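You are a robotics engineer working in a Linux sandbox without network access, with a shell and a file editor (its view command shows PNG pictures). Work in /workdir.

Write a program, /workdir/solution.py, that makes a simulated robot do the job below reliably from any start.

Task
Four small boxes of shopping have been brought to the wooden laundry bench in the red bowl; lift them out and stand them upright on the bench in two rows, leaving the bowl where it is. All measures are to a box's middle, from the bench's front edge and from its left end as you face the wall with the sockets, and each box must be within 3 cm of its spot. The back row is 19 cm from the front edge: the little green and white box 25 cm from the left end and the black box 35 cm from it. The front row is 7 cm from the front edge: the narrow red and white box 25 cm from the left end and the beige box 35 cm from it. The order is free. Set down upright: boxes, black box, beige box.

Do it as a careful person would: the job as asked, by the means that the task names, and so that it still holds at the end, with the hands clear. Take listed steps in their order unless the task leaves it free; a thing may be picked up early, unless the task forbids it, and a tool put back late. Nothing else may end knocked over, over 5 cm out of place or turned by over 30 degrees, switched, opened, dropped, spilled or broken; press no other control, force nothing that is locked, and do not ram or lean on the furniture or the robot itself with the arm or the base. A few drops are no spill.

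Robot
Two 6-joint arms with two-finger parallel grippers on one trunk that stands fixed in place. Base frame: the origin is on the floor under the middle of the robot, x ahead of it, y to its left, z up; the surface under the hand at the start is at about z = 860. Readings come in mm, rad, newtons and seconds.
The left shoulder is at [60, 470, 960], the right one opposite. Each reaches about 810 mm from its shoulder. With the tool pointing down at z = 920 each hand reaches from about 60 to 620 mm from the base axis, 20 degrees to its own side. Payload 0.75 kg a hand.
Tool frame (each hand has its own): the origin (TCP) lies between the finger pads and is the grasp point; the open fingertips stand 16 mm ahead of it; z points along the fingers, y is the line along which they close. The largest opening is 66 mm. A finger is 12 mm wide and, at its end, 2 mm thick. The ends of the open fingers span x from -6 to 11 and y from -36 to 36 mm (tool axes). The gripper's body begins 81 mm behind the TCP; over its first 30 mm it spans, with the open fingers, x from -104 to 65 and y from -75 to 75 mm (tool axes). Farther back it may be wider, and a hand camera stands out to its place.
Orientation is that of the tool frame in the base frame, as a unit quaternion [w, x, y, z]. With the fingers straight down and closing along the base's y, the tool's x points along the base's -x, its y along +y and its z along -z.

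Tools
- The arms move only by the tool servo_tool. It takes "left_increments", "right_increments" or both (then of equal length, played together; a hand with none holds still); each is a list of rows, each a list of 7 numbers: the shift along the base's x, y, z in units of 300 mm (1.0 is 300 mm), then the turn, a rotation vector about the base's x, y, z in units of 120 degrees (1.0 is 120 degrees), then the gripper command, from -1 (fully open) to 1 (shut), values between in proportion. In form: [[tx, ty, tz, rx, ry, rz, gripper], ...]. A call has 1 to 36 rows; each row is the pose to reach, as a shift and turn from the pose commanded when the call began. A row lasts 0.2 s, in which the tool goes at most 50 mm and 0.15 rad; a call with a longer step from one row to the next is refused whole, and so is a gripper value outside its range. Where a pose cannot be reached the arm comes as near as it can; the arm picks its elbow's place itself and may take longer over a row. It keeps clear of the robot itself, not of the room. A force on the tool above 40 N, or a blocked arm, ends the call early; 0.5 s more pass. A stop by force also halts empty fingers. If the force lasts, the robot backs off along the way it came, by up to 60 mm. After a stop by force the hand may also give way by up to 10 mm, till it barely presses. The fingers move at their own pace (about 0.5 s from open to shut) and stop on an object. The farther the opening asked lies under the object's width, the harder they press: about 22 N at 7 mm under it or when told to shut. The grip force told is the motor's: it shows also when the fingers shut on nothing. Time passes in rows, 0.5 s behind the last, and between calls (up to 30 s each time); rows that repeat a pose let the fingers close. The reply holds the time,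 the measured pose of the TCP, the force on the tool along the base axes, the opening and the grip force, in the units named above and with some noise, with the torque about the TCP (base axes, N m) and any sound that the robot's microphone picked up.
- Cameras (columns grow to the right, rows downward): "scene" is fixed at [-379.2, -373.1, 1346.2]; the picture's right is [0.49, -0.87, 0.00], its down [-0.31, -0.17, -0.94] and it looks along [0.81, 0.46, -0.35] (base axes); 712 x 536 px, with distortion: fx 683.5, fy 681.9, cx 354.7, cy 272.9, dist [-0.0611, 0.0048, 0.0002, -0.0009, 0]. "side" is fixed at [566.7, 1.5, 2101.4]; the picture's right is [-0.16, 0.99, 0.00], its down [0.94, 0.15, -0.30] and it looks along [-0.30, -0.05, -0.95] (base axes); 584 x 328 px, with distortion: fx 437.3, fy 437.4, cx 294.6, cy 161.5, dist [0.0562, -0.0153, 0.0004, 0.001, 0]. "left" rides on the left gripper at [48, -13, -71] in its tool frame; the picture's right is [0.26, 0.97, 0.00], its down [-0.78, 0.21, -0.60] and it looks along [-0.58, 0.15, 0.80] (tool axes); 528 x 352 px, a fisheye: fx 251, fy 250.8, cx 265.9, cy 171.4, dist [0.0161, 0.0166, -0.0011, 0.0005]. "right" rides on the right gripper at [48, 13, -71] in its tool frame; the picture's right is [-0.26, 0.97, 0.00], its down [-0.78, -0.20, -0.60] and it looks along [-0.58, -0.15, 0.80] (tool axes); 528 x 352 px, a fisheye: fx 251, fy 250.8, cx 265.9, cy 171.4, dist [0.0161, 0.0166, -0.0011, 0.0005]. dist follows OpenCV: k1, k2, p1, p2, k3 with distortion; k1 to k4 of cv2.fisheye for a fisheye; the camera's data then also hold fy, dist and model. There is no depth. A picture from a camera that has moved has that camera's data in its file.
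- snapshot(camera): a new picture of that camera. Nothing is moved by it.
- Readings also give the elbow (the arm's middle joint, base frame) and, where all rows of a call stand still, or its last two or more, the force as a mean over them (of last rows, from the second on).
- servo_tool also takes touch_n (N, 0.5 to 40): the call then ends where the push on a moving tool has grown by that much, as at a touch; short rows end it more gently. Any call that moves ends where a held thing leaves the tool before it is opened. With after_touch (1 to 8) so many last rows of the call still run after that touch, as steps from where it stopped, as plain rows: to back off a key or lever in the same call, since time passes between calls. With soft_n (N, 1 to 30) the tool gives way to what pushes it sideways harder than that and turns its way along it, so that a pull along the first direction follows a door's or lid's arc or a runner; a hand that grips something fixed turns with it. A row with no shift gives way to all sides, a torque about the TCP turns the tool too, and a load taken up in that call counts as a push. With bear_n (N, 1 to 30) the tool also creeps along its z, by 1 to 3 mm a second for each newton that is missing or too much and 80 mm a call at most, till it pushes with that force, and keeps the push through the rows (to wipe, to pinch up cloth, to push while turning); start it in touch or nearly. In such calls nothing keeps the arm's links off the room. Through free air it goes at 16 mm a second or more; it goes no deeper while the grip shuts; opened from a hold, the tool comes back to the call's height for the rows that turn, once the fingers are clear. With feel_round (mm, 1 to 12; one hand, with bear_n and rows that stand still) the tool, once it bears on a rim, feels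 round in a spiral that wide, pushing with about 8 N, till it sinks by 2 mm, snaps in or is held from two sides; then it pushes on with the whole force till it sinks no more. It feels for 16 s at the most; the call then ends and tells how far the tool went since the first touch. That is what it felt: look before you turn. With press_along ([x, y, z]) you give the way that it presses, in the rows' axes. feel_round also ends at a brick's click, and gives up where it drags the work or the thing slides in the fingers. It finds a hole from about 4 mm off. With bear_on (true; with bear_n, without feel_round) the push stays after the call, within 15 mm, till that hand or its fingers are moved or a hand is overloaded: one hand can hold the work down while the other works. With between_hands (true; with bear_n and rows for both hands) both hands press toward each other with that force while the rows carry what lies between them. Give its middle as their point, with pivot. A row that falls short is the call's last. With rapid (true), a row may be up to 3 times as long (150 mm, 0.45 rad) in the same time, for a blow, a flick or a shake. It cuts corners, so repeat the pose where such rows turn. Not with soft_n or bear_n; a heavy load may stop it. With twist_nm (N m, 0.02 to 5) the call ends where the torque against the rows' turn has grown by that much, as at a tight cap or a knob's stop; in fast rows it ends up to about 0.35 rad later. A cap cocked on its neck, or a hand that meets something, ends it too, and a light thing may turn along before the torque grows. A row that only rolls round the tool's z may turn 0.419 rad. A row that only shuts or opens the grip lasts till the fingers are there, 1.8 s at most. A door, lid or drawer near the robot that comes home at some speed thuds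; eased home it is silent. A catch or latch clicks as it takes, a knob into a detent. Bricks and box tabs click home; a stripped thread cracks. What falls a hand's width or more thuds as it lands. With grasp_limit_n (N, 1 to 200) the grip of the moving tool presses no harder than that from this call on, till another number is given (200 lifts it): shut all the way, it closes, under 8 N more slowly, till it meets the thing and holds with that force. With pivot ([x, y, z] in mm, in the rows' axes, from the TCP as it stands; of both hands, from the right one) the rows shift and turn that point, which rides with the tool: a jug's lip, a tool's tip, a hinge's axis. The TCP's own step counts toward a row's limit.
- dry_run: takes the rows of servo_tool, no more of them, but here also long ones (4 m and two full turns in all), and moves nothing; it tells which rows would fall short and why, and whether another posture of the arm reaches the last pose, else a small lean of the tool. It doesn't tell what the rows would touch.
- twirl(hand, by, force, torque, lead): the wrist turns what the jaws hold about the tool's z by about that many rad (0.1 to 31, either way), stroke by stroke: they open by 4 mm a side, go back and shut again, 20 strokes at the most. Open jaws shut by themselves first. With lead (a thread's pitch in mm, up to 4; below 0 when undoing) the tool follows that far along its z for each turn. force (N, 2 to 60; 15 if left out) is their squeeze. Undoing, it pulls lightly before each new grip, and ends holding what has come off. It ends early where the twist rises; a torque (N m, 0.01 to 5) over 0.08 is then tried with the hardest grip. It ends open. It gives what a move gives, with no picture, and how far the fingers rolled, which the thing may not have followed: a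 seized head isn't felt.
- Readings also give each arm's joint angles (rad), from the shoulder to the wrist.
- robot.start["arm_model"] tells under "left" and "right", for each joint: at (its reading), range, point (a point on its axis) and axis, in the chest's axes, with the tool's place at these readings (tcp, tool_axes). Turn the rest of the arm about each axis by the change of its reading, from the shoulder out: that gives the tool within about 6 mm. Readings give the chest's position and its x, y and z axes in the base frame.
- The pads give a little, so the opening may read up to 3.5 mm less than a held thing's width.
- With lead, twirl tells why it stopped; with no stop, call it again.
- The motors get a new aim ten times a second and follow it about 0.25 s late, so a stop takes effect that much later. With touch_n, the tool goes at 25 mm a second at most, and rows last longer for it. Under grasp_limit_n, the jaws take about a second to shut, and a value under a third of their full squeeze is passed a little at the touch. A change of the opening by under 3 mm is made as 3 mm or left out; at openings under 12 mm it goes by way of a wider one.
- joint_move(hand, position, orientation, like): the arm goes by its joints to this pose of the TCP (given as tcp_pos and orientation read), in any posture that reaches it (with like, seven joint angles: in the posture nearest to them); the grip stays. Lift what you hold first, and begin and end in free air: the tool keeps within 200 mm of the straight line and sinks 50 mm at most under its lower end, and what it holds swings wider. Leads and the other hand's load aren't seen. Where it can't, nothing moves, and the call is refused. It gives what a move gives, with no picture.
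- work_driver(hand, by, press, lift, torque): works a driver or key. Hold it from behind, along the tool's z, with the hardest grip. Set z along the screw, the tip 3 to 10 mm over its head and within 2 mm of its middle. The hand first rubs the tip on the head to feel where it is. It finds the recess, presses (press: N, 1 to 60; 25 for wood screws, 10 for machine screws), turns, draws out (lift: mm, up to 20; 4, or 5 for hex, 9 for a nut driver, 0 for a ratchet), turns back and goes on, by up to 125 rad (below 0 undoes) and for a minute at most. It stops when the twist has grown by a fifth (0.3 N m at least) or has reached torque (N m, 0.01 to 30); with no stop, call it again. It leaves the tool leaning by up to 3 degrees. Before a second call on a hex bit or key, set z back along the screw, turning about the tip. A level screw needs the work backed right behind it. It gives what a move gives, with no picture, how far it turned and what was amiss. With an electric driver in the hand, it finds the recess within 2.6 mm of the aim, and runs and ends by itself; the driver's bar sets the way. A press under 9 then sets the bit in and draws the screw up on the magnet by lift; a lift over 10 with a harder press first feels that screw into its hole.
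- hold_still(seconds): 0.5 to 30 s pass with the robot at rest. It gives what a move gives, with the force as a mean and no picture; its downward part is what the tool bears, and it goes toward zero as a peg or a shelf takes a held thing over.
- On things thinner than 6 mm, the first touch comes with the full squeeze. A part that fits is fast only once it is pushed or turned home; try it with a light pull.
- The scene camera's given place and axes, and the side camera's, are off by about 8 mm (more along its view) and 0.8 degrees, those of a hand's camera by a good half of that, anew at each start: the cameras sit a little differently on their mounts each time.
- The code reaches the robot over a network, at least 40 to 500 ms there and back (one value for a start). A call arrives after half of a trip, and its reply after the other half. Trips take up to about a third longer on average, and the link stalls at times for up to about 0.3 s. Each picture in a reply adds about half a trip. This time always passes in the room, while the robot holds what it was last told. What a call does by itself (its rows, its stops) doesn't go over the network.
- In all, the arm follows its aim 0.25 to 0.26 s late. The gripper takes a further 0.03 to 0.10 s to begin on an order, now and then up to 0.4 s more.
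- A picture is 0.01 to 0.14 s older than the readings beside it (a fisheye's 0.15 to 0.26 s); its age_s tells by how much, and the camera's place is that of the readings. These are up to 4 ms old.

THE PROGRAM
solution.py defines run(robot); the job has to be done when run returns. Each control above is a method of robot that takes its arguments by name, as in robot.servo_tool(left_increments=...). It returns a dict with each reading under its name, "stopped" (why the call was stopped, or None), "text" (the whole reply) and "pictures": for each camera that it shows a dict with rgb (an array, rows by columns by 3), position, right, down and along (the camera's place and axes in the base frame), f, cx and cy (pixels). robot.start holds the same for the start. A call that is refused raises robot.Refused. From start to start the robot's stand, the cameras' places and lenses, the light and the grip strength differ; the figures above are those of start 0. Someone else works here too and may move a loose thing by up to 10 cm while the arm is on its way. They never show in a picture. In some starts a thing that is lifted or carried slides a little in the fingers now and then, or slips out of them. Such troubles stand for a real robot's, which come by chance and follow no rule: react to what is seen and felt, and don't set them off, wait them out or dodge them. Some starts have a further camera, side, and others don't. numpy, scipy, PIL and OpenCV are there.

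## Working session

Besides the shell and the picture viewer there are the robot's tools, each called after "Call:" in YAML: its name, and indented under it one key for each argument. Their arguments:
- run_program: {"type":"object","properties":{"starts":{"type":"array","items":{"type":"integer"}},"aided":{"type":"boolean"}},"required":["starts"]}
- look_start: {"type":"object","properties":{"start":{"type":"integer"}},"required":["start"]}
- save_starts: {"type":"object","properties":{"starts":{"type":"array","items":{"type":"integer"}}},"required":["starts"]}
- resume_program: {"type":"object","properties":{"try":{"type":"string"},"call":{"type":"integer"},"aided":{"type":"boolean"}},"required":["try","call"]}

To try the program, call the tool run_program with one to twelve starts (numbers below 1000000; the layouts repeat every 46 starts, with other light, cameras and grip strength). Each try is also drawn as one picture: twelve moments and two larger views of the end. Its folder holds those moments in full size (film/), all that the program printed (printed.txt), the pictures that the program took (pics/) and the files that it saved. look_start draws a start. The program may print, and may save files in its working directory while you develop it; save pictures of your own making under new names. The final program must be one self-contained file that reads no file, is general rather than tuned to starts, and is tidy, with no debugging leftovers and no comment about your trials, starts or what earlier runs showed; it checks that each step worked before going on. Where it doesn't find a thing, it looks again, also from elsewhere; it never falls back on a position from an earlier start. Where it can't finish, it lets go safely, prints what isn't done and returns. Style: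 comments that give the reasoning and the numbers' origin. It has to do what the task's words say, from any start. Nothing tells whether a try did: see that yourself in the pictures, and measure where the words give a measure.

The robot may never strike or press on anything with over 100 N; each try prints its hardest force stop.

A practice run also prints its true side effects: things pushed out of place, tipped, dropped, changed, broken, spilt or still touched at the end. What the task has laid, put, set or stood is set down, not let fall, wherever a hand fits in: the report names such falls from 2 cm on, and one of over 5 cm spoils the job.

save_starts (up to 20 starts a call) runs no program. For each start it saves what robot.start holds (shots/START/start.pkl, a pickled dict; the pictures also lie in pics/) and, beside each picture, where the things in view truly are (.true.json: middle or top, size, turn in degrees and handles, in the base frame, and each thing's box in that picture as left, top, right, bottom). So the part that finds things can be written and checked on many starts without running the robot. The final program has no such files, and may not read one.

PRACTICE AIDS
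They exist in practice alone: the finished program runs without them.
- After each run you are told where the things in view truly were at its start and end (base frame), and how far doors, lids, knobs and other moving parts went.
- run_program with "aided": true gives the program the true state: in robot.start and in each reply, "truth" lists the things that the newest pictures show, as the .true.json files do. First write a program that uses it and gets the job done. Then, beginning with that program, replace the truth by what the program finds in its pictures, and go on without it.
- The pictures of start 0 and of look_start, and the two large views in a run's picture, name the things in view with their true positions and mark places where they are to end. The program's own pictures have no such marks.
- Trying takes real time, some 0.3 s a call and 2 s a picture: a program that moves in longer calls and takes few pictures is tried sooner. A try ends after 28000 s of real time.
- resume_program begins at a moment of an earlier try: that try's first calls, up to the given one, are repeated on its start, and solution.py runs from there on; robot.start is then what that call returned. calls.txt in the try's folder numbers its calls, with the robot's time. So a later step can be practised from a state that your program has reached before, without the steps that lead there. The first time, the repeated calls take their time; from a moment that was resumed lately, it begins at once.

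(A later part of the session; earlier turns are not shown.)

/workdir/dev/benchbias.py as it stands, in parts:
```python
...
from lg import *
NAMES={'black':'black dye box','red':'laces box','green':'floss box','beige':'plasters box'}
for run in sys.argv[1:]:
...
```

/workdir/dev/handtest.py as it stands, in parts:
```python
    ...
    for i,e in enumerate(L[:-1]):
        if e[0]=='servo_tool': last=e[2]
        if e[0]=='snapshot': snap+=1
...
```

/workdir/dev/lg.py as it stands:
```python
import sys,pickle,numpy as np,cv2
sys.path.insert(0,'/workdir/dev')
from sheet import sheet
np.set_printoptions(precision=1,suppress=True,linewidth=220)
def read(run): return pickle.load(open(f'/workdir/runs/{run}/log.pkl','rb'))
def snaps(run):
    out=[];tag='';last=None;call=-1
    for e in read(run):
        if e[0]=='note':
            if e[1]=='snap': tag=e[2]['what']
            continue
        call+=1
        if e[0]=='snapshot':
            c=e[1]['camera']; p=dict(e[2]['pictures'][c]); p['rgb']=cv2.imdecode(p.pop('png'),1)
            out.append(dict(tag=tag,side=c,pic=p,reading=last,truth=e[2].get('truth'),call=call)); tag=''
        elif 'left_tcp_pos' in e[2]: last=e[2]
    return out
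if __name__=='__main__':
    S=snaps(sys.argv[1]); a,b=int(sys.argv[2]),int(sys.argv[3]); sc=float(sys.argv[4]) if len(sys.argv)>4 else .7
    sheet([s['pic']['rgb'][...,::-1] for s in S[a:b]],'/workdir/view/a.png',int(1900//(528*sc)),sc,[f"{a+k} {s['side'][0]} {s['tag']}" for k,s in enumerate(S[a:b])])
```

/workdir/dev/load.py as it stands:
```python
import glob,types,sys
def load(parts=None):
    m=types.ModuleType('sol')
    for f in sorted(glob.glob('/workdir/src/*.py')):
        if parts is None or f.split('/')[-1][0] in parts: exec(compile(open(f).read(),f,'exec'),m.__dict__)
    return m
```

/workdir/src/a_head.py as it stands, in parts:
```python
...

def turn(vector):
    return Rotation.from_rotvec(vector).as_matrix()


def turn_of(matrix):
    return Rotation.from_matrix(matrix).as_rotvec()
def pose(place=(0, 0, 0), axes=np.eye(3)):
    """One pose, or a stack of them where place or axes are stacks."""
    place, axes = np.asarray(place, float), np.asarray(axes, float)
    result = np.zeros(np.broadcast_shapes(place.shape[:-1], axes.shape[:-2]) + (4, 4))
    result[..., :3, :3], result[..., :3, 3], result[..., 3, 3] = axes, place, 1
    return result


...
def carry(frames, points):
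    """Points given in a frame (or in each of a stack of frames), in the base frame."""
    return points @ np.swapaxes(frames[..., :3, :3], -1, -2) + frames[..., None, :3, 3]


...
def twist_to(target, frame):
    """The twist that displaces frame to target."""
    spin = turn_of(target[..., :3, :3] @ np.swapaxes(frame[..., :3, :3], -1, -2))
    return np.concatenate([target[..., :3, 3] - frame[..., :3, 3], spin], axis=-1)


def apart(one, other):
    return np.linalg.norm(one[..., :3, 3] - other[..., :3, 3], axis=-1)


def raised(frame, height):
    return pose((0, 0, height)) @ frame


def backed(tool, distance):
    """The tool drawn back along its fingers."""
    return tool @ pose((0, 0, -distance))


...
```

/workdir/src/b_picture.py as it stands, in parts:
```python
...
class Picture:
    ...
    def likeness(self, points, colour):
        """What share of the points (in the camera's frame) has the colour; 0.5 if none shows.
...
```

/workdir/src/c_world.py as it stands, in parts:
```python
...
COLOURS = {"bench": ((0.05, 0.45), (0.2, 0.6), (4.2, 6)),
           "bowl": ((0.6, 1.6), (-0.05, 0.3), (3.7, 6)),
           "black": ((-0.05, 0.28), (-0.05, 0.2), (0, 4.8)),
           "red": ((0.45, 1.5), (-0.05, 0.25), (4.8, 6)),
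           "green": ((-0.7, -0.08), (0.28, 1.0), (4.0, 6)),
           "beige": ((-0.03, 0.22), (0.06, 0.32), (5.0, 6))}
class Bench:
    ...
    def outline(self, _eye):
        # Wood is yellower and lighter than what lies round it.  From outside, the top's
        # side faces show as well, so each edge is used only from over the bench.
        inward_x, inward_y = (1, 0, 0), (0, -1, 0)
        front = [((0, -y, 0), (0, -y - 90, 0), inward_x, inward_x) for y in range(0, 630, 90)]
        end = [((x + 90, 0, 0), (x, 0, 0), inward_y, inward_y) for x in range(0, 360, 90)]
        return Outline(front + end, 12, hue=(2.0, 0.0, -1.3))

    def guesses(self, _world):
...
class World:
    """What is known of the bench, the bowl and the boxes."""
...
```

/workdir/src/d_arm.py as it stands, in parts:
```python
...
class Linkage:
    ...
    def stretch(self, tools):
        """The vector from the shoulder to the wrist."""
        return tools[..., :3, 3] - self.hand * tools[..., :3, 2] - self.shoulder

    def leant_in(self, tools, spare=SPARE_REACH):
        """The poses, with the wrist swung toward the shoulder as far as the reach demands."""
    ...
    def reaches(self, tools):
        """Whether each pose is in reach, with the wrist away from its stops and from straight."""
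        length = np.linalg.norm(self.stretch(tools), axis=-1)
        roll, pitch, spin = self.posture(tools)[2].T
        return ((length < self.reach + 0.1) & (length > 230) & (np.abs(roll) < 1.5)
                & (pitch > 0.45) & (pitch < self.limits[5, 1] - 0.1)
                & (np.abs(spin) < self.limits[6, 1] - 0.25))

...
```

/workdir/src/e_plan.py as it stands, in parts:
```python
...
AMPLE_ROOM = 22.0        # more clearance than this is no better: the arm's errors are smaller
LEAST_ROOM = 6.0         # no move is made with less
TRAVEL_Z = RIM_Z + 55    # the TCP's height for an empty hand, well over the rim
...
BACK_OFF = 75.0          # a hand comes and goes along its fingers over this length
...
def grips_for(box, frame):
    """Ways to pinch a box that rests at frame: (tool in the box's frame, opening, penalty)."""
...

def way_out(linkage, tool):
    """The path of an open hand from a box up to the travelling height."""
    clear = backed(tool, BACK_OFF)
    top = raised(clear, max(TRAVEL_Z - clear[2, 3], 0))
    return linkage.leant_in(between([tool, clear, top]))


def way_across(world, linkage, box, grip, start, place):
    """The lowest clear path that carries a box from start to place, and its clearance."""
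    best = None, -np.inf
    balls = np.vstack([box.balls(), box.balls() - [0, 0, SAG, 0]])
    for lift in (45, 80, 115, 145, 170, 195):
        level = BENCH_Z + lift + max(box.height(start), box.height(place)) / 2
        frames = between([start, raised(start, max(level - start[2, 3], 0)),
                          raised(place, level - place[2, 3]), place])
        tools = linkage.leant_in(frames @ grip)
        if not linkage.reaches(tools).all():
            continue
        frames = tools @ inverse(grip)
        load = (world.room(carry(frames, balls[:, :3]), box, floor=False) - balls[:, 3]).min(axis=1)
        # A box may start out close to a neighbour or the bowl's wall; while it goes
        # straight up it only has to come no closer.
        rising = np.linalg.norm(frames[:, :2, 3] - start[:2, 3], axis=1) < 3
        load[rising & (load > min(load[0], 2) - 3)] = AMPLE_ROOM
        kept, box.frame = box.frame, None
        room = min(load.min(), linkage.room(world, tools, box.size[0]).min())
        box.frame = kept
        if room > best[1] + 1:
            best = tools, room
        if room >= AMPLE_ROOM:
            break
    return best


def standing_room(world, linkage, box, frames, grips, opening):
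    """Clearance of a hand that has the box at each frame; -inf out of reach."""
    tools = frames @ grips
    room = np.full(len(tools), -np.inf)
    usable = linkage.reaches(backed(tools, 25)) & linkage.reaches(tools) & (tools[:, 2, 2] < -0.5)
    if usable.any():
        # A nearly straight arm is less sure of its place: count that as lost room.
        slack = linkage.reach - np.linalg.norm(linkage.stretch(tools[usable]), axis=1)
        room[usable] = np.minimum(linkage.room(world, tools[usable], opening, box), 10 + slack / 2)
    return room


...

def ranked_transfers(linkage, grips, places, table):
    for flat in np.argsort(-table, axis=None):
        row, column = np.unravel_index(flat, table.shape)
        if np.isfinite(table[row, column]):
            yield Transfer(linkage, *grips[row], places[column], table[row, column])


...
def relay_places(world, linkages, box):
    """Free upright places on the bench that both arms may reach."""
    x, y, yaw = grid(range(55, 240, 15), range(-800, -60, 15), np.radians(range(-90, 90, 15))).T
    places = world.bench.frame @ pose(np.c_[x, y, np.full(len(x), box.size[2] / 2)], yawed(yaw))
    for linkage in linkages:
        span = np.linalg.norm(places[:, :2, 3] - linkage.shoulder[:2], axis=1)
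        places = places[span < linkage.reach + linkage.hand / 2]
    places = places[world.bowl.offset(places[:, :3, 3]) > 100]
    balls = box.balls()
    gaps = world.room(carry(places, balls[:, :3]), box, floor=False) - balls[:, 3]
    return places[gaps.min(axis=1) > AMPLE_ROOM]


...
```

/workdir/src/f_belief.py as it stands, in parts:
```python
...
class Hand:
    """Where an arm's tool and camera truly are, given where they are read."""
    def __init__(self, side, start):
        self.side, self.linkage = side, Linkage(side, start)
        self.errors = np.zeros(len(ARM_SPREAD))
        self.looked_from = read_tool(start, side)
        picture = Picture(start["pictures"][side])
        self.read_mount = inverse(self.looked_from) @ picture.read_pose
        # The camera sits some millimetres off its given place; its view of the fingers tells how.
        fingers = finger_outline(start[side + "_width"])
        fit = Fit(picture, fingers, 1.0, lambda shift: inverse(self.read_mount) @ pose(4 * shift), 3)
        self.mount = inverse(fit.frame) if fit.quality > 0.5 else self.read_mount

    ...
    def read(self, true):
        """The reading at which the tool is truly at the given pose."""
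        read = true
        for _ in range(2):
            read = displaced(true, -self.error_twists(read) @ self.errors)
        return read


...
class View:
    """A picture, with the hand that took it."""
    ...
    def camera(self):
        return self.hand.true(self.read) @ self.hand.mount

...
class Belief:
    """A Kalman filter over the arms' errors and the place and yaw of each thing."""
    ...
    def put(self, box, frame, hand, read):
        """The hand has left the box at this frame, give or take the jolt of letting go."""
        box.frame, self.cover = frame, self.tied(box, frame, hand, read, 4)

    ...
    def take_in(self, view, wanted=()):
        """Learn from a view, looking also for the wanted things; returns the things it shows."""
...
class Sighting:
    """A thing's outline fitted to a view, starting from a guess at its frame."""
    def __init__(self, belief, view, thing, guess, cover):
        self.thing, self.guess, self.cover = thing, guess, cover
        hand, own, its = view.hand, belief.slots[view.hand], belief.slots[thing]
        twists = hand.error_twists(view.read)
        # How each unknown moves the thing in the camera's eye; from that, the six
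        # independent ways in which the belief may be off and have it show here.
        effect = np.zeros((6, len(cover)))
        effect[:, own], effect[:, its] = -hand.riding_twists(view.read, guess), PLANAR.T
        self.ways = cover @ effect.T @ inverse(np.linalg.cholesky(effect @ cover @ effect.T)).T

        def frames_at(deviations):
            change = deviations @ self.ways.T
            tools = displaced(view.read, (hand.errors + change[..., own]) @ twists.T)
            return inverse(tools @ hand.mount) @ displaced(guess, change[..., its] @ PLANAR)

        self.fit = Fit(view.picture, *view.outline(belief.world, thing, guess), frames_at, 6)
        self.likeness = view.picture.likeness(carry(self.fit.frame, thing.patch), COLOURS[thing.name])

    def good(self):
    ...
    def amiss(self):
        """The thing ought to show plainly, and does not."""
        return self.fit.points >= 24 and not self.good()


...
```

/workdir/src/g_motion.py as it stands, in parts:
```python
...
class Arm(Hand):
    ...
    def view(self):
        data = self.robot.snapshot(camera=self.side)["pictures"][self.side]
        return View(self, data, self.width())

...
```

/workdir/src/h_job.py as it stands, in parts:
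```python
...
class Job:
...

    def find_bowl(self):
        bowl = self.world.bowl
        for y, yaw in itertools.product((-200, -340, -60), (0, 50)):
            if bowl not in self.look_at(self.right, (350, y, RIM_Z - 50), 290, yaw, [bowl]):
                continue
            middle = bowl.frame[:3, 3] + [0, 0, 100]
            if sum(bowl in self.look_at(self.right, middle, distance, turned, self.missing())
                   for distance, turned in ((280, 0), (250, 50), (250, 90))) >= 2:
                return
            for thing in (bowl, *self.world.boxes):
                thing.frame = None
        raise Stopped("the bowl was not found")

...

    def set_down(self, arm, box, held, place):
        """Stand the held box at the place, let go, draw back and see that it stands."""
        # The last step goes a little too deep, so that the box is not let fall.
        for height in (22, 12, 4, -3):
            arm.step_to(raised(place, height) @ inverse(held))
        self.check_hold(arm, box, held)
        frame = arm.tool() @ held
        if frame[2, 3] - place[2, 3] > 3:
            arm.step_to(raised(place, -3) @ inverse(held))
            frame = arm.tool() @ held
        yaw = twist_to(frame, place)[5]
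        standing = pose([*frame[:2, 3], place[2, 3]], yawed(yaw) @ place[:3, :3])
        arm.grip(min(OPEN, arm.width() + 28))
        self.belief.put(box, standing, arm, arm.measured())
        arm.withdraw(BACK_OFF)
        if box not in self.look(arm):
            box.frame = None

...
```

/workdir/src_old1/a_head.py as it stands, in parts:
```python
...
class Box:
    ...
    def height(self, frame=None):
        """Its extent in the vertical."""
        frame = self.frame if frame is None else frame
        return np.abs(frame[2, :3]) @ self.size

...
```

```bash
cd /workdir; python3 - <<'E'
p='/workdir/src/e_plan.py'; s=open(p).read()
a=s.index("def way_out("); b=s.index("def way_across(")
s=s[:a]+'''def way_out(linkage, tools):
    """For each pose at a box, the path of the open hand from it up to the travelling height."""
    clear = backed(tools, BACK_OFF)
    rise = np.maximum(TRAVEL_Z - clear[..., 2, 3], 0)
    path = [backed(tools, distance) for distance in np.linspace(0, BACK_OFF, 4)]
    path += [raised(clear, part * rise) for part in (0.2, 0.4, 0.6, 0.8, 1)]
    return linkage.leant_in(np.array(path))


'''+s[b:]
a=s.index("def standing_room("); b=s.index("def ranked_transfers(")
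s=s[:a]+'''def coming_room(world, linkage, box, tools, opening):
    """The clearance of an open hand that comes to each pose at a box; -inf if too little."""
    fit = np.flatnonzero(linkage.reaches(tools) & (tools[:, 2, 2] < -0.4))
    room = np.full(len(tools), -np.inf)
    # A nearly straight arm is less sure of its place: count that as lost room.
    room[fit] = 10 + (linkage.reach - np.linalg.norm(linkage.stretch(tools[fit]), axis=1)) / 2
    for poses in way_out(linkage, tools[fit]):
        left = np.flatnonzero(room[fit] >= LEAST_ROOM)
        if len(left):
            found = linkage.room(world, poses[left], opening, box)
            room[fit[left]] = np.minimum(room[fit[left]], np.where(linkage.reaches(poses[left]), found, 0))
    return np.where(room >= LEAST_ROOM, np.minimum(room, AMPLE_ROOM), -np.inf)


def merits(world, linkage, box, start, places):
    """The grips that fit at start, and how well each then fits at each of the places."""
    grips, table, kept = [], [], box.frame
    spin = np.linalg.norm(twist_to(places, start)[:, 3:], axis=1)
    for grip, opening, penalty in grips_for(box, start):
        box.frame = start
        taking = coming_room(world, linkage, box, start[None] @ grip, opening)[0]
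        if np.isfinite(taking):
            box.frame = None
            setting = coming_room(world, linkage, box, places @ grip, opening)
            grips.append((grip, opening))
            table.append(np.minimum(taking, setting) - penalty - spin)
    box.frame = kept
    return grips, np.reshape(table, (len(grips), len(places)))


'''+s[b:]
s=s.replace("range(55, 240, 15)","range(45, 240, 15)")
open(p,'w').write(s)
p='/workdir/src/a_head.py'; s=open(p).read()
s=s.replace("    return pose((0, 0, height)) @ frame","    return pose(np.multiply.outer(height, [0, 0, 1])) @ frame")
open(p,'w').write(s)
p='/workdir/src/d_arm.py'; s=open(p).read()
open(p,'w').write(s)
E
python3 dev/plantest.py black,red,green,beige
```

```text
d 0Traceback (most recent call last):
  File "/workdir/dev/plantest.py", line 20, in <module>
    t=time.time(); tr=S.plan(w,L,b)
                      ~~~~~~^^^^^^^
  File "/workdir/src/e_plan.py", line 174, in plan
    best = plan_direct(world, linkages, box, box.frame)
  File "/workdir/src/e_plan.py", line 125, in plan_direct
    grips, table = merits(world, linkage, box, start, spots)
                   ~~~~~~^^^^^^^^^^^^^^^^^^^^^^^^^^^^^^^^^^^
  File "/workdir/src/e_plan.py", line 92, in merits
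    taking = coming_room(world, linkage, box, start[None] @ grip, opening)[0]
             ~~~~~~~~~~~^^^^^^^^^^^^^^^^^^^^^^^^^^^^^^^^^^^^^^^^^^^^^^^^^^
  File "/workdir/src/e_plan.py", line 78, in coming_room
    for poses in way_out(linkage, tools[fit]):
                 ~~~~~~~^^^^^^^^^^^^^^^^^^^^^
  File "/workdir/src/e_plan.py", line 42, in way_out
    return linkage.leant_in(np.array(path))
           ~~~~~~~~~~~~~~~~^^^^^^^^^^^^^^^^
  File "/workdir/src/d_arm.py", line 34, in leant_in
    return pose(tools[..., :3, 3], turn(spin) @ tools[..., :3, :3])
                                   ~~~~^^^^^^
  File "/workdir/src/a_head.py", line 43, in turn
    return Rotation.from_rotvec(vector).as_matrix()
           ~~~~~~~~~~~~~~~~~~~~^^^^^^^^
  File "scipy/spatial/transform/_rotation.pyx", line 1280, in scipy.spatial.transform._rotation.Rotation.from_rotvec
ValueError: Expected `rot_vec` to have shape (3,) or (N, 3), got (9, 0, 3)
```

```bash
cd /workdir; python3 - <<'E'
p='/workdir/src/a_head.py'; s=open(p).read()
s=s.replace('''def turn(vector):
    return Rotation.from_rotvec(vector).as_matrix()
''','''def turn(vector):
    """The matrix of a rotation vector, or of each of a stack."""
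    flat = np.reshape(vector, (-1, 3))
    return Rotation.from_rotvec(flat).as_matrix().reshape(np.shape(vector) + (3,))
''')
open(p,'w').write(s)
p='/workdir/src/e_plan.py'; s=open(p).read()
a=s.index("def coming_room("); b=s.index("def merits(")
s=s[:a]+'''def coming_room(world, linkage, box, tools, opening):
    """The clearance of an open hand that comes to each pose at a box; -inf if too little."""
    # A nearly straight arm is less sure of its place: count that as lost room.
    room = 10 + (linkage.reach - np.linalg.norm(linkage.stretch(tools), axis=1)) / 2
    room = np.minimum(room, AMPLE_ROOM) * linkage.reaches(tools) * (tools[:, 2, 2] < -0.4)
    fit = np.flatnonzero(room >= LEAST_ROOM)
    for poses in way_out(linkage, tools[fit]) if len(fit) else ():
        still = room[fit] >= LEAST_ROOM
        if still.any():
            found = linkage.room(world, poses[still], opening, box) * linkage.reaches(poses[still])
            room[fit[still]] = np.minimum(room[fit[still]], found)
    return np.where(room >= LEAST_ROOM, room, -np.inf)


'''+s[b:]
open(p,'w').write(s)
E
python3 -c "import scipy;print(scipy.__version__)"; python3 dev/plantest.py black,red,green,beige
```

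```text
1.16.1
d 0
   black right room 18.6 [ 405. -250.  952.] yaw -90 lean -5 -> [391. -20. 948.] yaw -90 lean -5 op 66.0 0.9s
   red right room 22.0 [ 315. -160.  954.] yaw 90 lean 20 -> [271.  80. 950.] yaw 90 lean 20 op 66.0 0.9s
   green right room 16.7 [ 405. -160.  922.] yaw 90 lean 10 -> [246.  -5. 918.] yaw 75 lean 10 op 51.0 9.6s
   green left room 21.2 [246.  -5. 918.] yaw 75 lean -5 -> [391.  80. 918.] yaw 90 lean -5 op 51.0 0.7s
   beige right room 21.5 [ 315. -250.  952.] yaw -90 lean 5 -> [271. -20. 948.] yaw -90 lean 5 op 56.0 1.0s
d 50
   black right room 22.0 [ 405. -200.  952.] yaw 90 lean 15 -> [246.  75. 948.] yaw 90 lean 15 op 66.0 19.3s
   black left room 22.0 [246.  75. 930.] yaw -90 lean 15 -> [391.  30. 930.] yaw -90 lean 15 op 66.0 1.1s
   red right room 22.0 [ 315. -110.  972.] yaw 90 lean 35 -> [271. 130. 968.] yaw 90 lean 35 op 66.0 0.7s
   green right room 16.7 [ 405. -110.  922.] yaw 90 lean 10 -> [246.  45. 918.] yaw 75 lean 10 op 51.0 5.4s
   green left room 21.2 [246.  45. 918.] yaw 75 lean -5 -> [391. 130. 918.] yaw 90 lean -5 op 51.0 0.7s
   beige right room 20.9 [ 315. -200.  952.] yaw -90 lean -5 -> [271.  30. 948.] yaw -90 lean -5 op 56.0 0.9s
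d 100
   black right room 20.2 [ 405. -150.  952.] yaw 90 lean 25 -> [246. 125. 948.] yaw 75 lean 25 op 66.0 15.8s
   black left room 22.0 [246. 125. 930.] yaw -105 lean 15 -> [391.  80. 930.] yaw -90 lean 15 op 66.0 1.1s
   red right room 18.3 [315. -60. 972.] yaw 90 lean 40 -> [271. 180. 968.] yaw 90 lean 40 op 66.0 0.8s
   green right room 13.7 [405. -60. 922.] yaw 90 lean 15 -> [246.  95. 918.] yaw 75 lean 15 op 51.0 5.0s
   green left room 21.2 [246.  95. 918.] yaw 75 lean -5 -> [391. 180. 918.] yaw 90 lean -5 op 51.0 0.6s
   beige right room 18.5 [ 315. -150.  952.] yaw -90 lean -10 -> [246.  65. 948.] yaw -90 lean -10 op 56.0 6.2s
   beige left room 22.0 [246.  65. 948.] yaw -90 lean 5 -> [271.  80. 948.] yaw -90 lean 5 op 56.0 0.7s
```

```bash
cd /workdir; python3 - <<'E'
p='/workdir/src/c_world.py'; s=open(p).read()
s=s.replace('''        # side faces show as well, so each edge is used only from over the bench.
        inward_x, inward_y = (1, 0, 0), (0, -1, 0)
        front = [((0, -y, 0), (0, -y - 90, 0), inward_x, inward_x) for y in range(0, 630, 90)]
        end = [((x + 90, 0, 0), (x, 0, 0), inward_y, inward_y) for x in range(0, 360, 90)]
''','''        # side faces show as well, so each edge is used only from over the bench.
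        # As measured, the edges show about 3 mm farther out than they are.
        inward_x, inward_y = (1, 0, 0), (0, -1, 0)
        front = [((-3, -y, 0), (-3, -y - 90, 0), inward_x, inward_x) for y in range(0, 630, 90)]
        end = [((x + 90, 2, 0), (x, 2, 0), inward_y, inward_y) for x in range(0, 360, 90)]
''')
open(p,'w').write(s)
p='/workdir/src/f_belief.py'; s=open(p).read()
s=s.replace('''        self.likeness = view.picture.likeness(carry(self.fit.frame, thing.patch), COLOURS[thing.name])
''','''        patch = carry(self.fit.frame, thing.patch)
        self.likeness = view.picture.likeness(patch, COLOURS[thing.name])
        # A top that is seen nearly edge-on shows only gloss, or what lies behind it.
        if -patch.mean(axis=0) @ self.fit.frame[:3, 2] < 0.25 * np.linalg.norm(patch.mean(axis=0)):
            self.likeness = 0.5
''')
open(p,'w').write(s)
E
cat > dev/replay.py <<'E'
import sys,time
sys.path.insert(0,'/workdir/dev')
from load import *
from lg import *
S=load('abcdef')
NAMES={'black':'black dye box','red':'laces box','green':'floss box','beige':'plasters box'}
verbose='-v' in sys.argv
SI=[]
f0=S.Sighting.__init__
def f1(s,*a):
    f0(s,*a); SI.append((s,sys._getframe(1).f_code.co_name=='search'))
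S.Sighting.__init__=f1
ALL=[]
for run in [a for a in sys.argv[1:] if a[0]!='-']:
    L=read(run); st=dict(L[0][2]); st['pictures']={c:{**p,'rgb':cv2.imdecode(p['png'],1)} for c,p in st['pictures'].items()}
    w=S.World(); H={s:S.Hand(s,st) for s in('left','right')}; B=S.Belief(w,list(H.values())); T={t.name:t for t in w.things}
    last=st; snap=-1; truth={}; errs=[]; carried=None
    for i,e in enumerate(L[:-1]):
        if e[0]=='servo_tool': last=e[2]
        if e[0]!='note': truth.update({x['name']:x for x in e[2].get('truth') or []})
        if e[0]=='snapshot': snap+=1
        if e[:2]==('note','hand'): carried=T[e[2]['box']]; carried.frame=None
        if e[0]=='snapshot' and L[i+1][:2]==('note','look'):
            k=L[i+1][2]; p=dict(list(e[2]['pictures'].values())[0]); p['rgb']=cv2.imdecode(p['png'],1)
            h=H[k['side']]; v=S.View(h,p,last[k['side']+'_width'])
            if 'set_down' in k['where'] and carried is not None and k['frames'][carried.name] is not None: B.put(carried,k['frames'][carried.name],h,v.read); carried=None
            wanted=[w.bench] if w.bench.frame is None else [w.bowl] if w.bowl.frame is None and 'find_bowl' in k['where'] else [b for b in w.boxes if b.frame is None] if w.bowl.frame is not None and 'find_bo' in k['where'] else []
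            SI.clear(); before={t.name:t.frame for t in w.things}; seen=B.take_in(v,wanted); o=''
            for t in seen:
                if t.name in NAMES and NAMES[t.name] in truth:
                    d=t.frame[:2,3]-truth[NAMES[t.name]]['centre'][:2]; errs.append(d)
                    if np.linalg.norm(d)>12: o+=f' WRONG {t.name}{d.round()}'
                if before[t.name] is not None and S.apart(before[t.name],t.frame)>12: o+=f' JUMP {t.name} {(t.frame-before[t.name])[:3,3].round()}'
            lost=[n for n in k['seen'] if T[n] not in seen and n in NAMES]
            for s,srch in SI:
                d=None
                if s.thing.name in NAMES and NAMES[s.thing.name] in truth: d=np.linalg.norm((v.camera()@s.fit.frame)[:3,3]-truth[NAMES[s.thing.name]]['centre'])
                ALL.append((s.thing.name,srch,s.fit.points,s.fit.quality,s.likeness,np.linalg.norm(s.fit.deviations),d,run,snap))
                if not srch and (s.amiss() or s.thing.name in lost and verbose): o+=f' ?{s.thing.name}:{s.fit.points:.0f},q{s.fit.quality:.2f},l{s.likeness:.1f},d{np.linalg.norm(s.fit.deviations):.0f}'
            if wanted and verbose or wanted and [t for t in wanted if t not in seen and t.name in k['seen']]: o+=f' wanted {[t.name for t in wanted]} got {[t.name for t in seen]}'
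            if o: print(f'  #{snap} {k["side"][0]} {k["where"]}',o)
    errs=np.array(errs); d=[0,100,50][int(run.split('start')[1])%3]
    print(run,'sightings',len(errs),'mean',errs.mean(0) if len(errs) else '','sd',errs.std(0) if len(errs) else '','bench',w.bench.frame[:2,3]-[0,d],'bowl',w.bowl.frame[:2,3]-[0,d])
pickle.dump(ALL,open(f'/tmp/all_{sys.argv[-1]}.pkl','wb'))
E
(python3 dev/replay.py 006_start30 008_start3{1,2,3} > /tmp/r1.txt 2>&1 &) ; python3 dev/replay.py 008_start3{4,5,6} > /tmp/r2.txt 2>&1; sleep 45; cat /tmp/r1.txt /tmp/r2.txt
```

```text
  #5 r look_at<find_bowl  wanted ['black', 'red', 'green', 'beige'] got ['bowl', 'black', 'red', 'green']
  #6 r look_at<find_bowl  wanted ['beige'] got ['bowl', 'black', 'red', 'green']
  #16 r check_way<reach_for  JUMP black [-13.  14.   0.] ?black:33,q0.07,l0.4,d0
  #45 r check_way<reach_for  ?red:40,q0.80,l0.1,d1
006_start30 sightings 102 mean [ 2.7 -2.2] sd [0.9 0.8] bench [207.  327.1] bowl [ 362.2 -252.2]
  #12 r check_way<reach_for  ?black:35,q0.05,l0.8,d0
  #13 r check_way<reach_for  ?black:43,q0.25,l0.8,d2
  #32 r set_down<move  ?bench:29,q0.69,l0.4,d0
  #53 l set_down<move  ?bowl:24,q0.34,l0.5,d2 ?green:36,q0.22,l0.5,d1
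  #55 l look_at<find_boxes  ?green:38,q0.14,l0.5,d0
  #56 l look_at<find_boxes  ?green:49,q0.22,l0.3,d1
  #58 r look_at<find_boxes  WRONG green[ -2. -28.]
  #59 l look_at<find_boxes  ?green:34,q0.15,l0.5,d0
  #61 l look_at<find_boxes  ?green:43,q0.15,l0.3,d1
  #63 l look_at<find_boxes  ?green:40,q0.21,l0.8,d1
  #64 l look_at<find_boxes  ?green:40,q0.16,l0.7,d0
  #68 l look_at<find_boxes  ?green:37,q0.16,l0.5,d0
  #69 l look_at<find_boxes  ?green:49,q0.17,l0.3,d1
  #71 r look_at<find_boxes  WRONG green[ -1. -27.]
  #72 l look_at<find_boxes  ?green:33,q0.16,l0.5,d0
  #74 l look_at<find_boxes  ?green:43,q0.15,l0.3,d1
  #76 l look_at<find_boxes  ?green:40,q0.23,l0.8,d1
  #77 l look_at<find_boxes  ?green:40,q0.16,l0.7,d0
  #78 r check_way<reach_for  ?bench:26,q0.66,l0.3,d0
  #84 r set_down<move  ?green:50,q0.27,l0.1,d1
  #86 l look_at<find_boxes  ?green:37,q0.17,l0.5,d0
  #87 l look_at<find_boxes  ?green:49,q0.20,l0.3,d1
  #89 r look_at<find_boxes  WRONG green[ -1. -26.]
  #90 l look_at<find_boxes  ?green:34,q0.15,l0.5,d0
  #92 l look_at<find_boxes  ?green:43,q0.16,l0.3,d1
  #94 l look_at<find_boxes  ?green:40,q0.23,l0.8,d1
  #95 l look_at<find_boxes  ?green:40,q0.15,l0.7,d0
  #102 l set_down<move  ?bench:40,q0.72,l0.4,d0
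  #104 l look_at<find_boxes  ?green:39,q0.17,l0.5,d0
  #105 l look_at<find_boxes  ?green:49,q0.21,l0.3,d1
  #107 r look_at<find_boxes  WRONG green[ -1. -25.]
  #108 l look_at<find_boxes  ?green:33,q0.15,l0.5,d0
  #110 l look_at<find_boxes  ?green:43,q0.13,l0.4,d0
  #112 l look_at<find_boxes  ?green:40,q0.25,l0.8,d1
  #113 l look_at<find_boxes  ?green:41,q0.12,l0.7,d0
008_start31 sightings 211 mean [-0.3 -1.4] sd [1.  3.7] bench [202.  331.3] bowl [ 359.2 -250.9]
  #38 l check_way<reach_for  ?bench:30,q0.83,l0.4,d1
008_start32 sightings 78 mean [-2.  1.] sd [2.  1.6] bench [195.  329.3] bowl [ 357.7 -247.8]
  #5 r look_at<find_bowl  JUMP bowl [13.  0.  0.] wanted ['black', 'red', 'green', 'beige'] got ['bowl', 'black', 'red', 'beige']
  #16 r check_way<reach_for  ?bench:31,q0.69,l0.3,d0
008_start33 sightings 70 mean [ 2.7 -1. ] sd [1.1 2. ] bench [203.6 329.4] bowl [ 361.1 -251.7]
  #5 r look_at<find_bowl  JUMP bowl [26.  4.  0.]
  #6 r look_at<find_bowl  WRONG black[10. -7.] WRONG red[11. -8.] WRONG green[10. -8.] WRONG beige[11. -7.]
  #14 r set_down<move  WRONG black[14. -2.]
  #26 r check_way<reach_for  ?bench:33,q0.69,l0.4,d0 ?red:31,q0.34,l0.8,d0
  #28 r check_way<reach_for  ?bench:31,q0.68,l0.3,d0
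  #33 r set_down<move  ?bench:31,q0.69,l0.4,d0
008_start34 sightings 91 mean [ 5.4 -2.8] sd [2.4 1.8] bench [206.2 329.1] bowl [ 363.2 -252. ]
  #5 r look_at<find_bowl  wanted ['black', 'red', 'green', 'beige'] got ['bowl', 'black', 'red', 'beige']
  #8 r check_way<reach_for  ?bench:30,q0.68,l0.3,d0
  #24 r check_way<reach_for  ?bench:31,q0.67,l0.3,d0
008_start35 sightings 90 mean [-4.5  0.3] sd [2.1 1.4] bench [195.6 328. ] bowl [ 353.5 -249.4]
  #5 r look_at<find_bowl  wanted ['black', 'red', 'green', 'beige'] got ['bowl', 'black', 'red', 'green']
  #6 r look_at<find_bowl  wanted ['beige'] got ['bowl', 'black', 'red', 'green']
  #16 r check_way<reach_for  ?bench:32,q0.72,l0.3,d0
  #21 r set_down<move  ?bench:26,q0.84,l0.4,d0
008_start36 sightings 68 mean [ 2.  -0.6] sd [1.6 1.3] bench [200.8 328.5] bowl [ 360.3 -250.4]
```

```bash
cd /workdir; python3 dev/show.py 008_start31 tlx | sed -n '1,24p' | cut -c1-200; python3 dev/show.py 008_start31 tlx | sed -n '/^\[208/,/^\[241/p' | head -8 | cut -c1-200;  python3 dev/show.py 008_start31 p 11-13,65-67 1.0
```

```text
  #0 l look_at<find_bench: bench[198. 431.] 
  #1 l look_at<find_bench: bench[198. 430.] 
  #2 l look_at<find_bench: bench[198. 430.] 
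  #3 l look_at<find_bench: bench[198. 430.] 
  #4 r look_at<find_bowl: bowl[ 357. -147.] 
  #5 r look_at<find_bowl: bowl[ 359. -150.] black[-2.  0.] red[-0. -0.] green[-1. -1.] beige[-0.  0.] 
  #6 r look_at<find_bowl: bowl[ 359. -149.] black[-1.  0.] red[ 1. -1.] green[-0. -1.] beige[1. 0.] 
  #7 r look_at<find_bowl: bowl[ 358. -150.] bench[197. 429.] black[-1.  0.] red[ 0. -1.] green[-1. -1.] beige[ 0. -0.] 
[18] t=42 black right room 20 [ 404. -150.  952.] y91 l25 -> [251. 124. 948.] y75 l25
  #8 r check_way<reach_for: bowl[ 358. -150.] black[-2. -0.] red[-0. -1.] green[-1. -1.] beige[-1. -0.] 
  #9 r check_way<reach_for: bowl[ 359. -149.] black[-1.  1.] red[ 0. -0.] green[-1. -1.] beige[-1.  0.] 
  #10 r check_way<reach_for: bowl[ 359. -149.] black[-1.  1.] red[ 0. -0.] green[-0. -0.] beige[-1.  1.] 
  #11 r reach_for<move: bowl[ 359. -149.] black[-1.  1.] red[1. 0.] beige[-1.  1.] 
   !! call 31 stopped in row 10 (right hand): the held thing left the tool; the commanded pose is now the measured one 'time: 68.3\nleft_tcp_pos: [312.3, 427.1, 1107.8]\nleft_orientation: [0.058, -0.0
   ** [31] ('the right arm was stopped: stopped in row 10 (right hand): the held thing left the tool; the commanded pose is now the measured one',)
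[32] t=71 black right room 15 [ 404. -149.  952.] y91 l25 -> [254. 111. 948.] y75 l25
  #12 r check_way<reach_for: bowl[ 360. -149.] red[0. 1.] green[-0. -0.] beige[-1.  1.] ?black:46,q0.04,l0.8,d2 Sblack:47,q0.78,l0.7,d1 Sblack:68,q0.57,l0.7,d4
  #13 r check_way<reach_for: bowl[ 359. -148.] black[ 5. -3.] beige[4. 1.] ?red:25,q0.36,l0.5,d0 ?beige:57,q0.40,l0.9,d2 Sbeige:53,q0.80,l0.9,d1 Sbeige:54,q0.80,l0.9,d3
  #14 r check_way<reach_for: bowl[ 359. -148.] black[ 5. -3.] beige[ 4. -0.] ?red:32,q0.30,l0.5,d0
  #15 r reach_for<move: bowl[ 359. -148.] black[ 5. -3.] beige[ 4. -2.] 
  #18 r set_down<move: bench[201. 432.] black[0. 1.] 
[56] t=120 black left room 22 [251. 113. 930.] y-106 l15 -> [389.  81. 930.] y-90 l15
  #19 l check_way<reach_for: bowl[ 358. -149.] bench[201. 436.] black[-4.  0.] beige[-18. -15.] ?beige:24,q0.04,l0.3,d0 Sbeige:41,q0.58,l0.9,d0
  #20 l check_way<reach_for: bowl[ 358. -149.] bench[200. 435.] black[-6.  0.] 
[208] t=448 beige right room 14 [ 313. -152.  952.] y89 l15 -> [264.  84. 948.] y59 l15
  #65 r check_way<reach_for: bowl[ 371. -160.] bench[201. 435.] red[-1.  0.] beige[-2. -2.] ?bowl:30,q0.41,l0.9,d1 Sbowl:31,q0.72,l0.9,d1 Sbowl:30,q0.57,l0.9,d1 Sbowl:29,q0.69,l0.9,d2
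  #66 r check_way<reach_for: bowl[ 370. -160.] red[  1. -50.] beige[-2. -2.] ?red:39,q0.43,l0.4,d1 Sred:33,q0.70,l0.9,d0 Sred:33,q0.70,l0.9,d0 Sred:32,q0.50,l0.8,d0 Sred:32,q0.50,l0.8,d0
   ** [213] ('things have moved at the beige box',)
  #67 r look_at<find_boxes: bowl[ 370. -158.] black[-1. -3.] red[ -1. -49.] beige[-2. -2.] 
  #68 l look_at<find_boxes: bench[201. 435.] black[-1. -2.] beige[-2. -2.] ?red:22,q0.14,l0.1,d0
  #69 l look_at<find_boxes: bowl[ 370. -157.] bench[201. 435.] black[-1. -2.] red[-2.  0.] beige[-2. -2.] ?red:83,q0.27,l0.3,d0
  #70 l look_at<find_boxes: bench[201. 435.] red[-1.  0.] 
```

View /workdir/view/a.png

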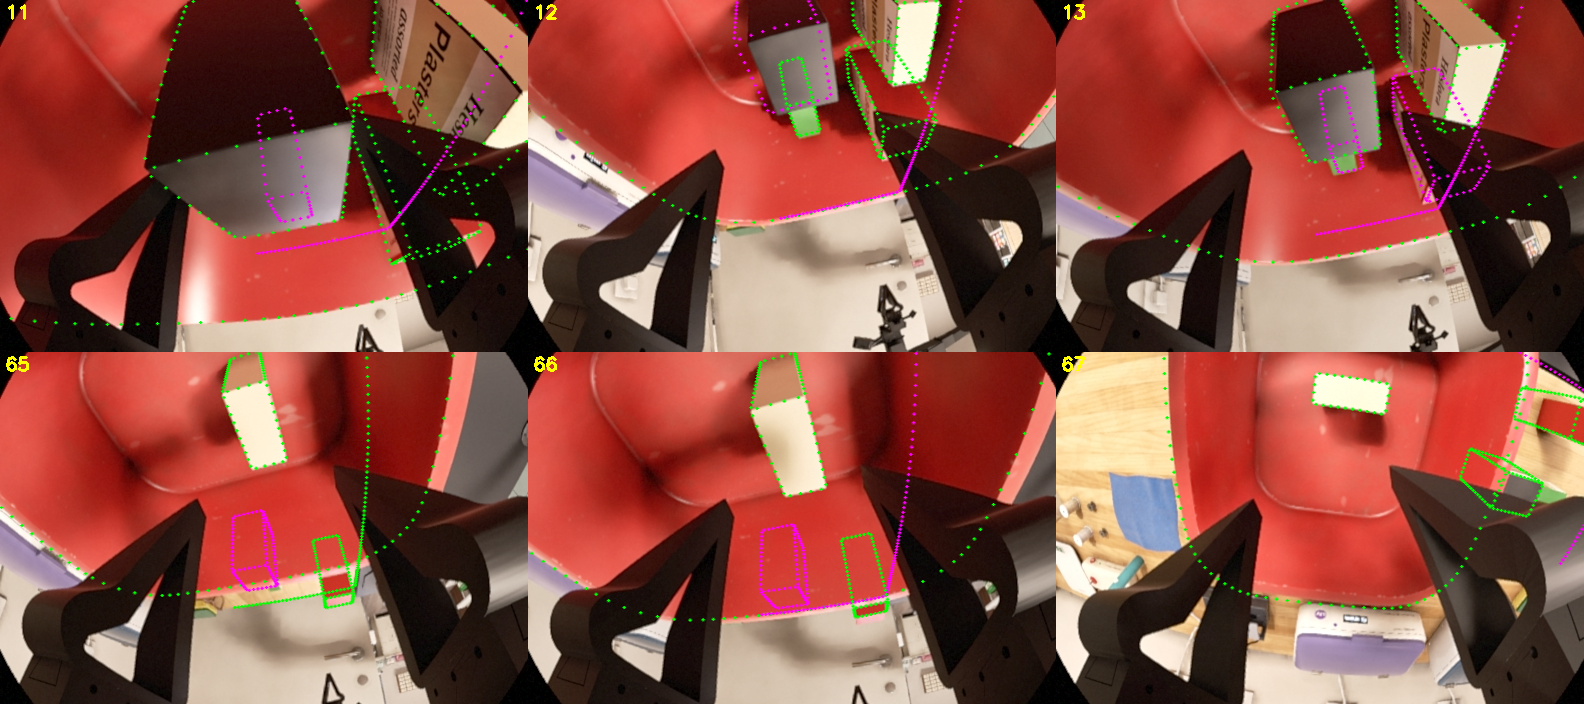

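```bash
cd /workdir; cat > dev/dist.py <<'E'
import pickle,glob,numpy as np
np.set_printoptions(precision=2,suppress=True,linewidth=200)
A=sum([pickle.load(open(f,'rb')) for f in glob.glob('/tmp/all_*.pkl')],[])
for n in('black','red','green','beige'):
    for srch in(True,False):
        R=[a for a in A if a[0]==n and a[1]==srch and a[6] is not None and a[2]>=10]
        T=np.array([a[2:6] for a in R if a[6]<12]); F=[a for a in R if a[6]>=12]
        print(n,'search' if srch else 'track','true',len(T),'pts',np.percentile(T[:,0],[0,10,50]).round(),'q',np.percentile(T[:,1],[0,2,10,50]),'l',np.percentile(T[:,2],[0,2,10]),'| false',len(F),[(round(a[2]),round(float(a[3]),2),round(float(a[4]),1),round(a[6])) for a in sorted(F,key=lambda a:-a[3])[:7]])
for n in('bowl','bench'):
    T=np.array([a[2:6] for a in A if a[0]==n and not a[1] and a[2]>=20]); print(n,len(T),np.percentile(T[:,1],[0,2,10,50]))
print([(a[0],round(a[2]),round(float(a[3]),2),a[7][-2:],a[8]) for a in A if not a[1] and a[2]>=18 and a[3]<.36 and (a[6] is None or a[6]<10)])
E
python3 dev/dist.py
```

```text
black search true 22 pts [33. 34. 48.] q [0.36 0.38 0.41 0.76] l [0.58 0.65 0.75] | false 16 [(47, 0.52, 0.9, 16), (48, 0.52, 0.9, 15), (45, 0.42, 0.9, 12), (45, 0.41, 0.9, 13), (45, 0.4, 0.9, 16), (45, 0.4, 0.9, 17), (46, 0.39, 0.8, 16)]
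black track true 198 pts [10. 18. 41.] q [0.05 0.59 0.64 0.74] l [0.35 0.44 0.5 ] | false 3 [(46, 0.88, 0.9, 14), (51, 0.73, 0.9, 12), (33, 0.07, 0.4, 22)]
red search true 28 pts [29. 30. 39.] q [0.76 0.77 0.78 0.8 ] l [0.95 0.95 0.95] | false 4 [(31, 0.43, 0.8, 109), (30, 0.4, 0.5, 111), (33, 0.38, 0.5, 114), (34, 0.34, 0.8, 136)]
red track true 196 pts [10. 18. 35.] q [0.38 0.46 0.58 0.74] l [0.09 0.5  0.5 ] | false 2 [(23, 0.8, 0.8, 14), (31, 0.34, 0.8, 15)]
green search true 43 pts [22. 26. 35.] q [0.1  0.11 0.14 0.28] l [0.58 0.62 0.75] | false 88 [(34, 0.45, 0.9, 16), (22, 0.45, 0.5, 18), (30, 0.41, 0.4, 20), (23, 0.4, 0.8, 23), (23, 0.4, 0.9, 25), (38, 0.39, 0.4, 18), (44, 0.37, 0.7, 42)]
green track true 131 pts [10. 21. 33.] q [0.51 0.61 0.66 0.73] l [0.42 0.45 0.5 ] | false 36 [(43, 0.72, 0.9, 13), (12, 0.56, 0.9, 29), (14, 0.56, 0.9, 27), (13, 0.55, 0.9, 28), (12, 0.54, 0.9, 30), (21, 0.41, 0.1, 32), (19, 0.27, 0.5, 28)]
beige search true 12 pts [28. 28. 30.] q [0.73 0.74 0.78 0.87] l [0.76 0.8  0.94] | false 31 [(24, 0.4, 0.7, 236), (44, 0.4, 0.7, 298), (54, 0.38, 0.6, 319), (58, 0.35, 0.9, 583), (41, 0.33, 0.2, 119), (63, 0.33, 0.6, 342), (44, 0.33, 0.8, 325)]
beige track true 153 pts [10. 16. 29.] q [0.45 0.59 0.64 0.78] l [0.18 0.5  0.65] | false 1 [(30, 0.83, 0.9, 13)]
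bowl 102 [0.18 0.42 0.57 0.68]
bench 125 [0.64 0.65 0.68 0.78]
[('black', 35, 0.05, '31', 12), ('black', 43, 0.25, '31', 13), ('bowl', 24, 0.34, '31', 53), ('bowl', 24, 0.18, '34', 54)]
```

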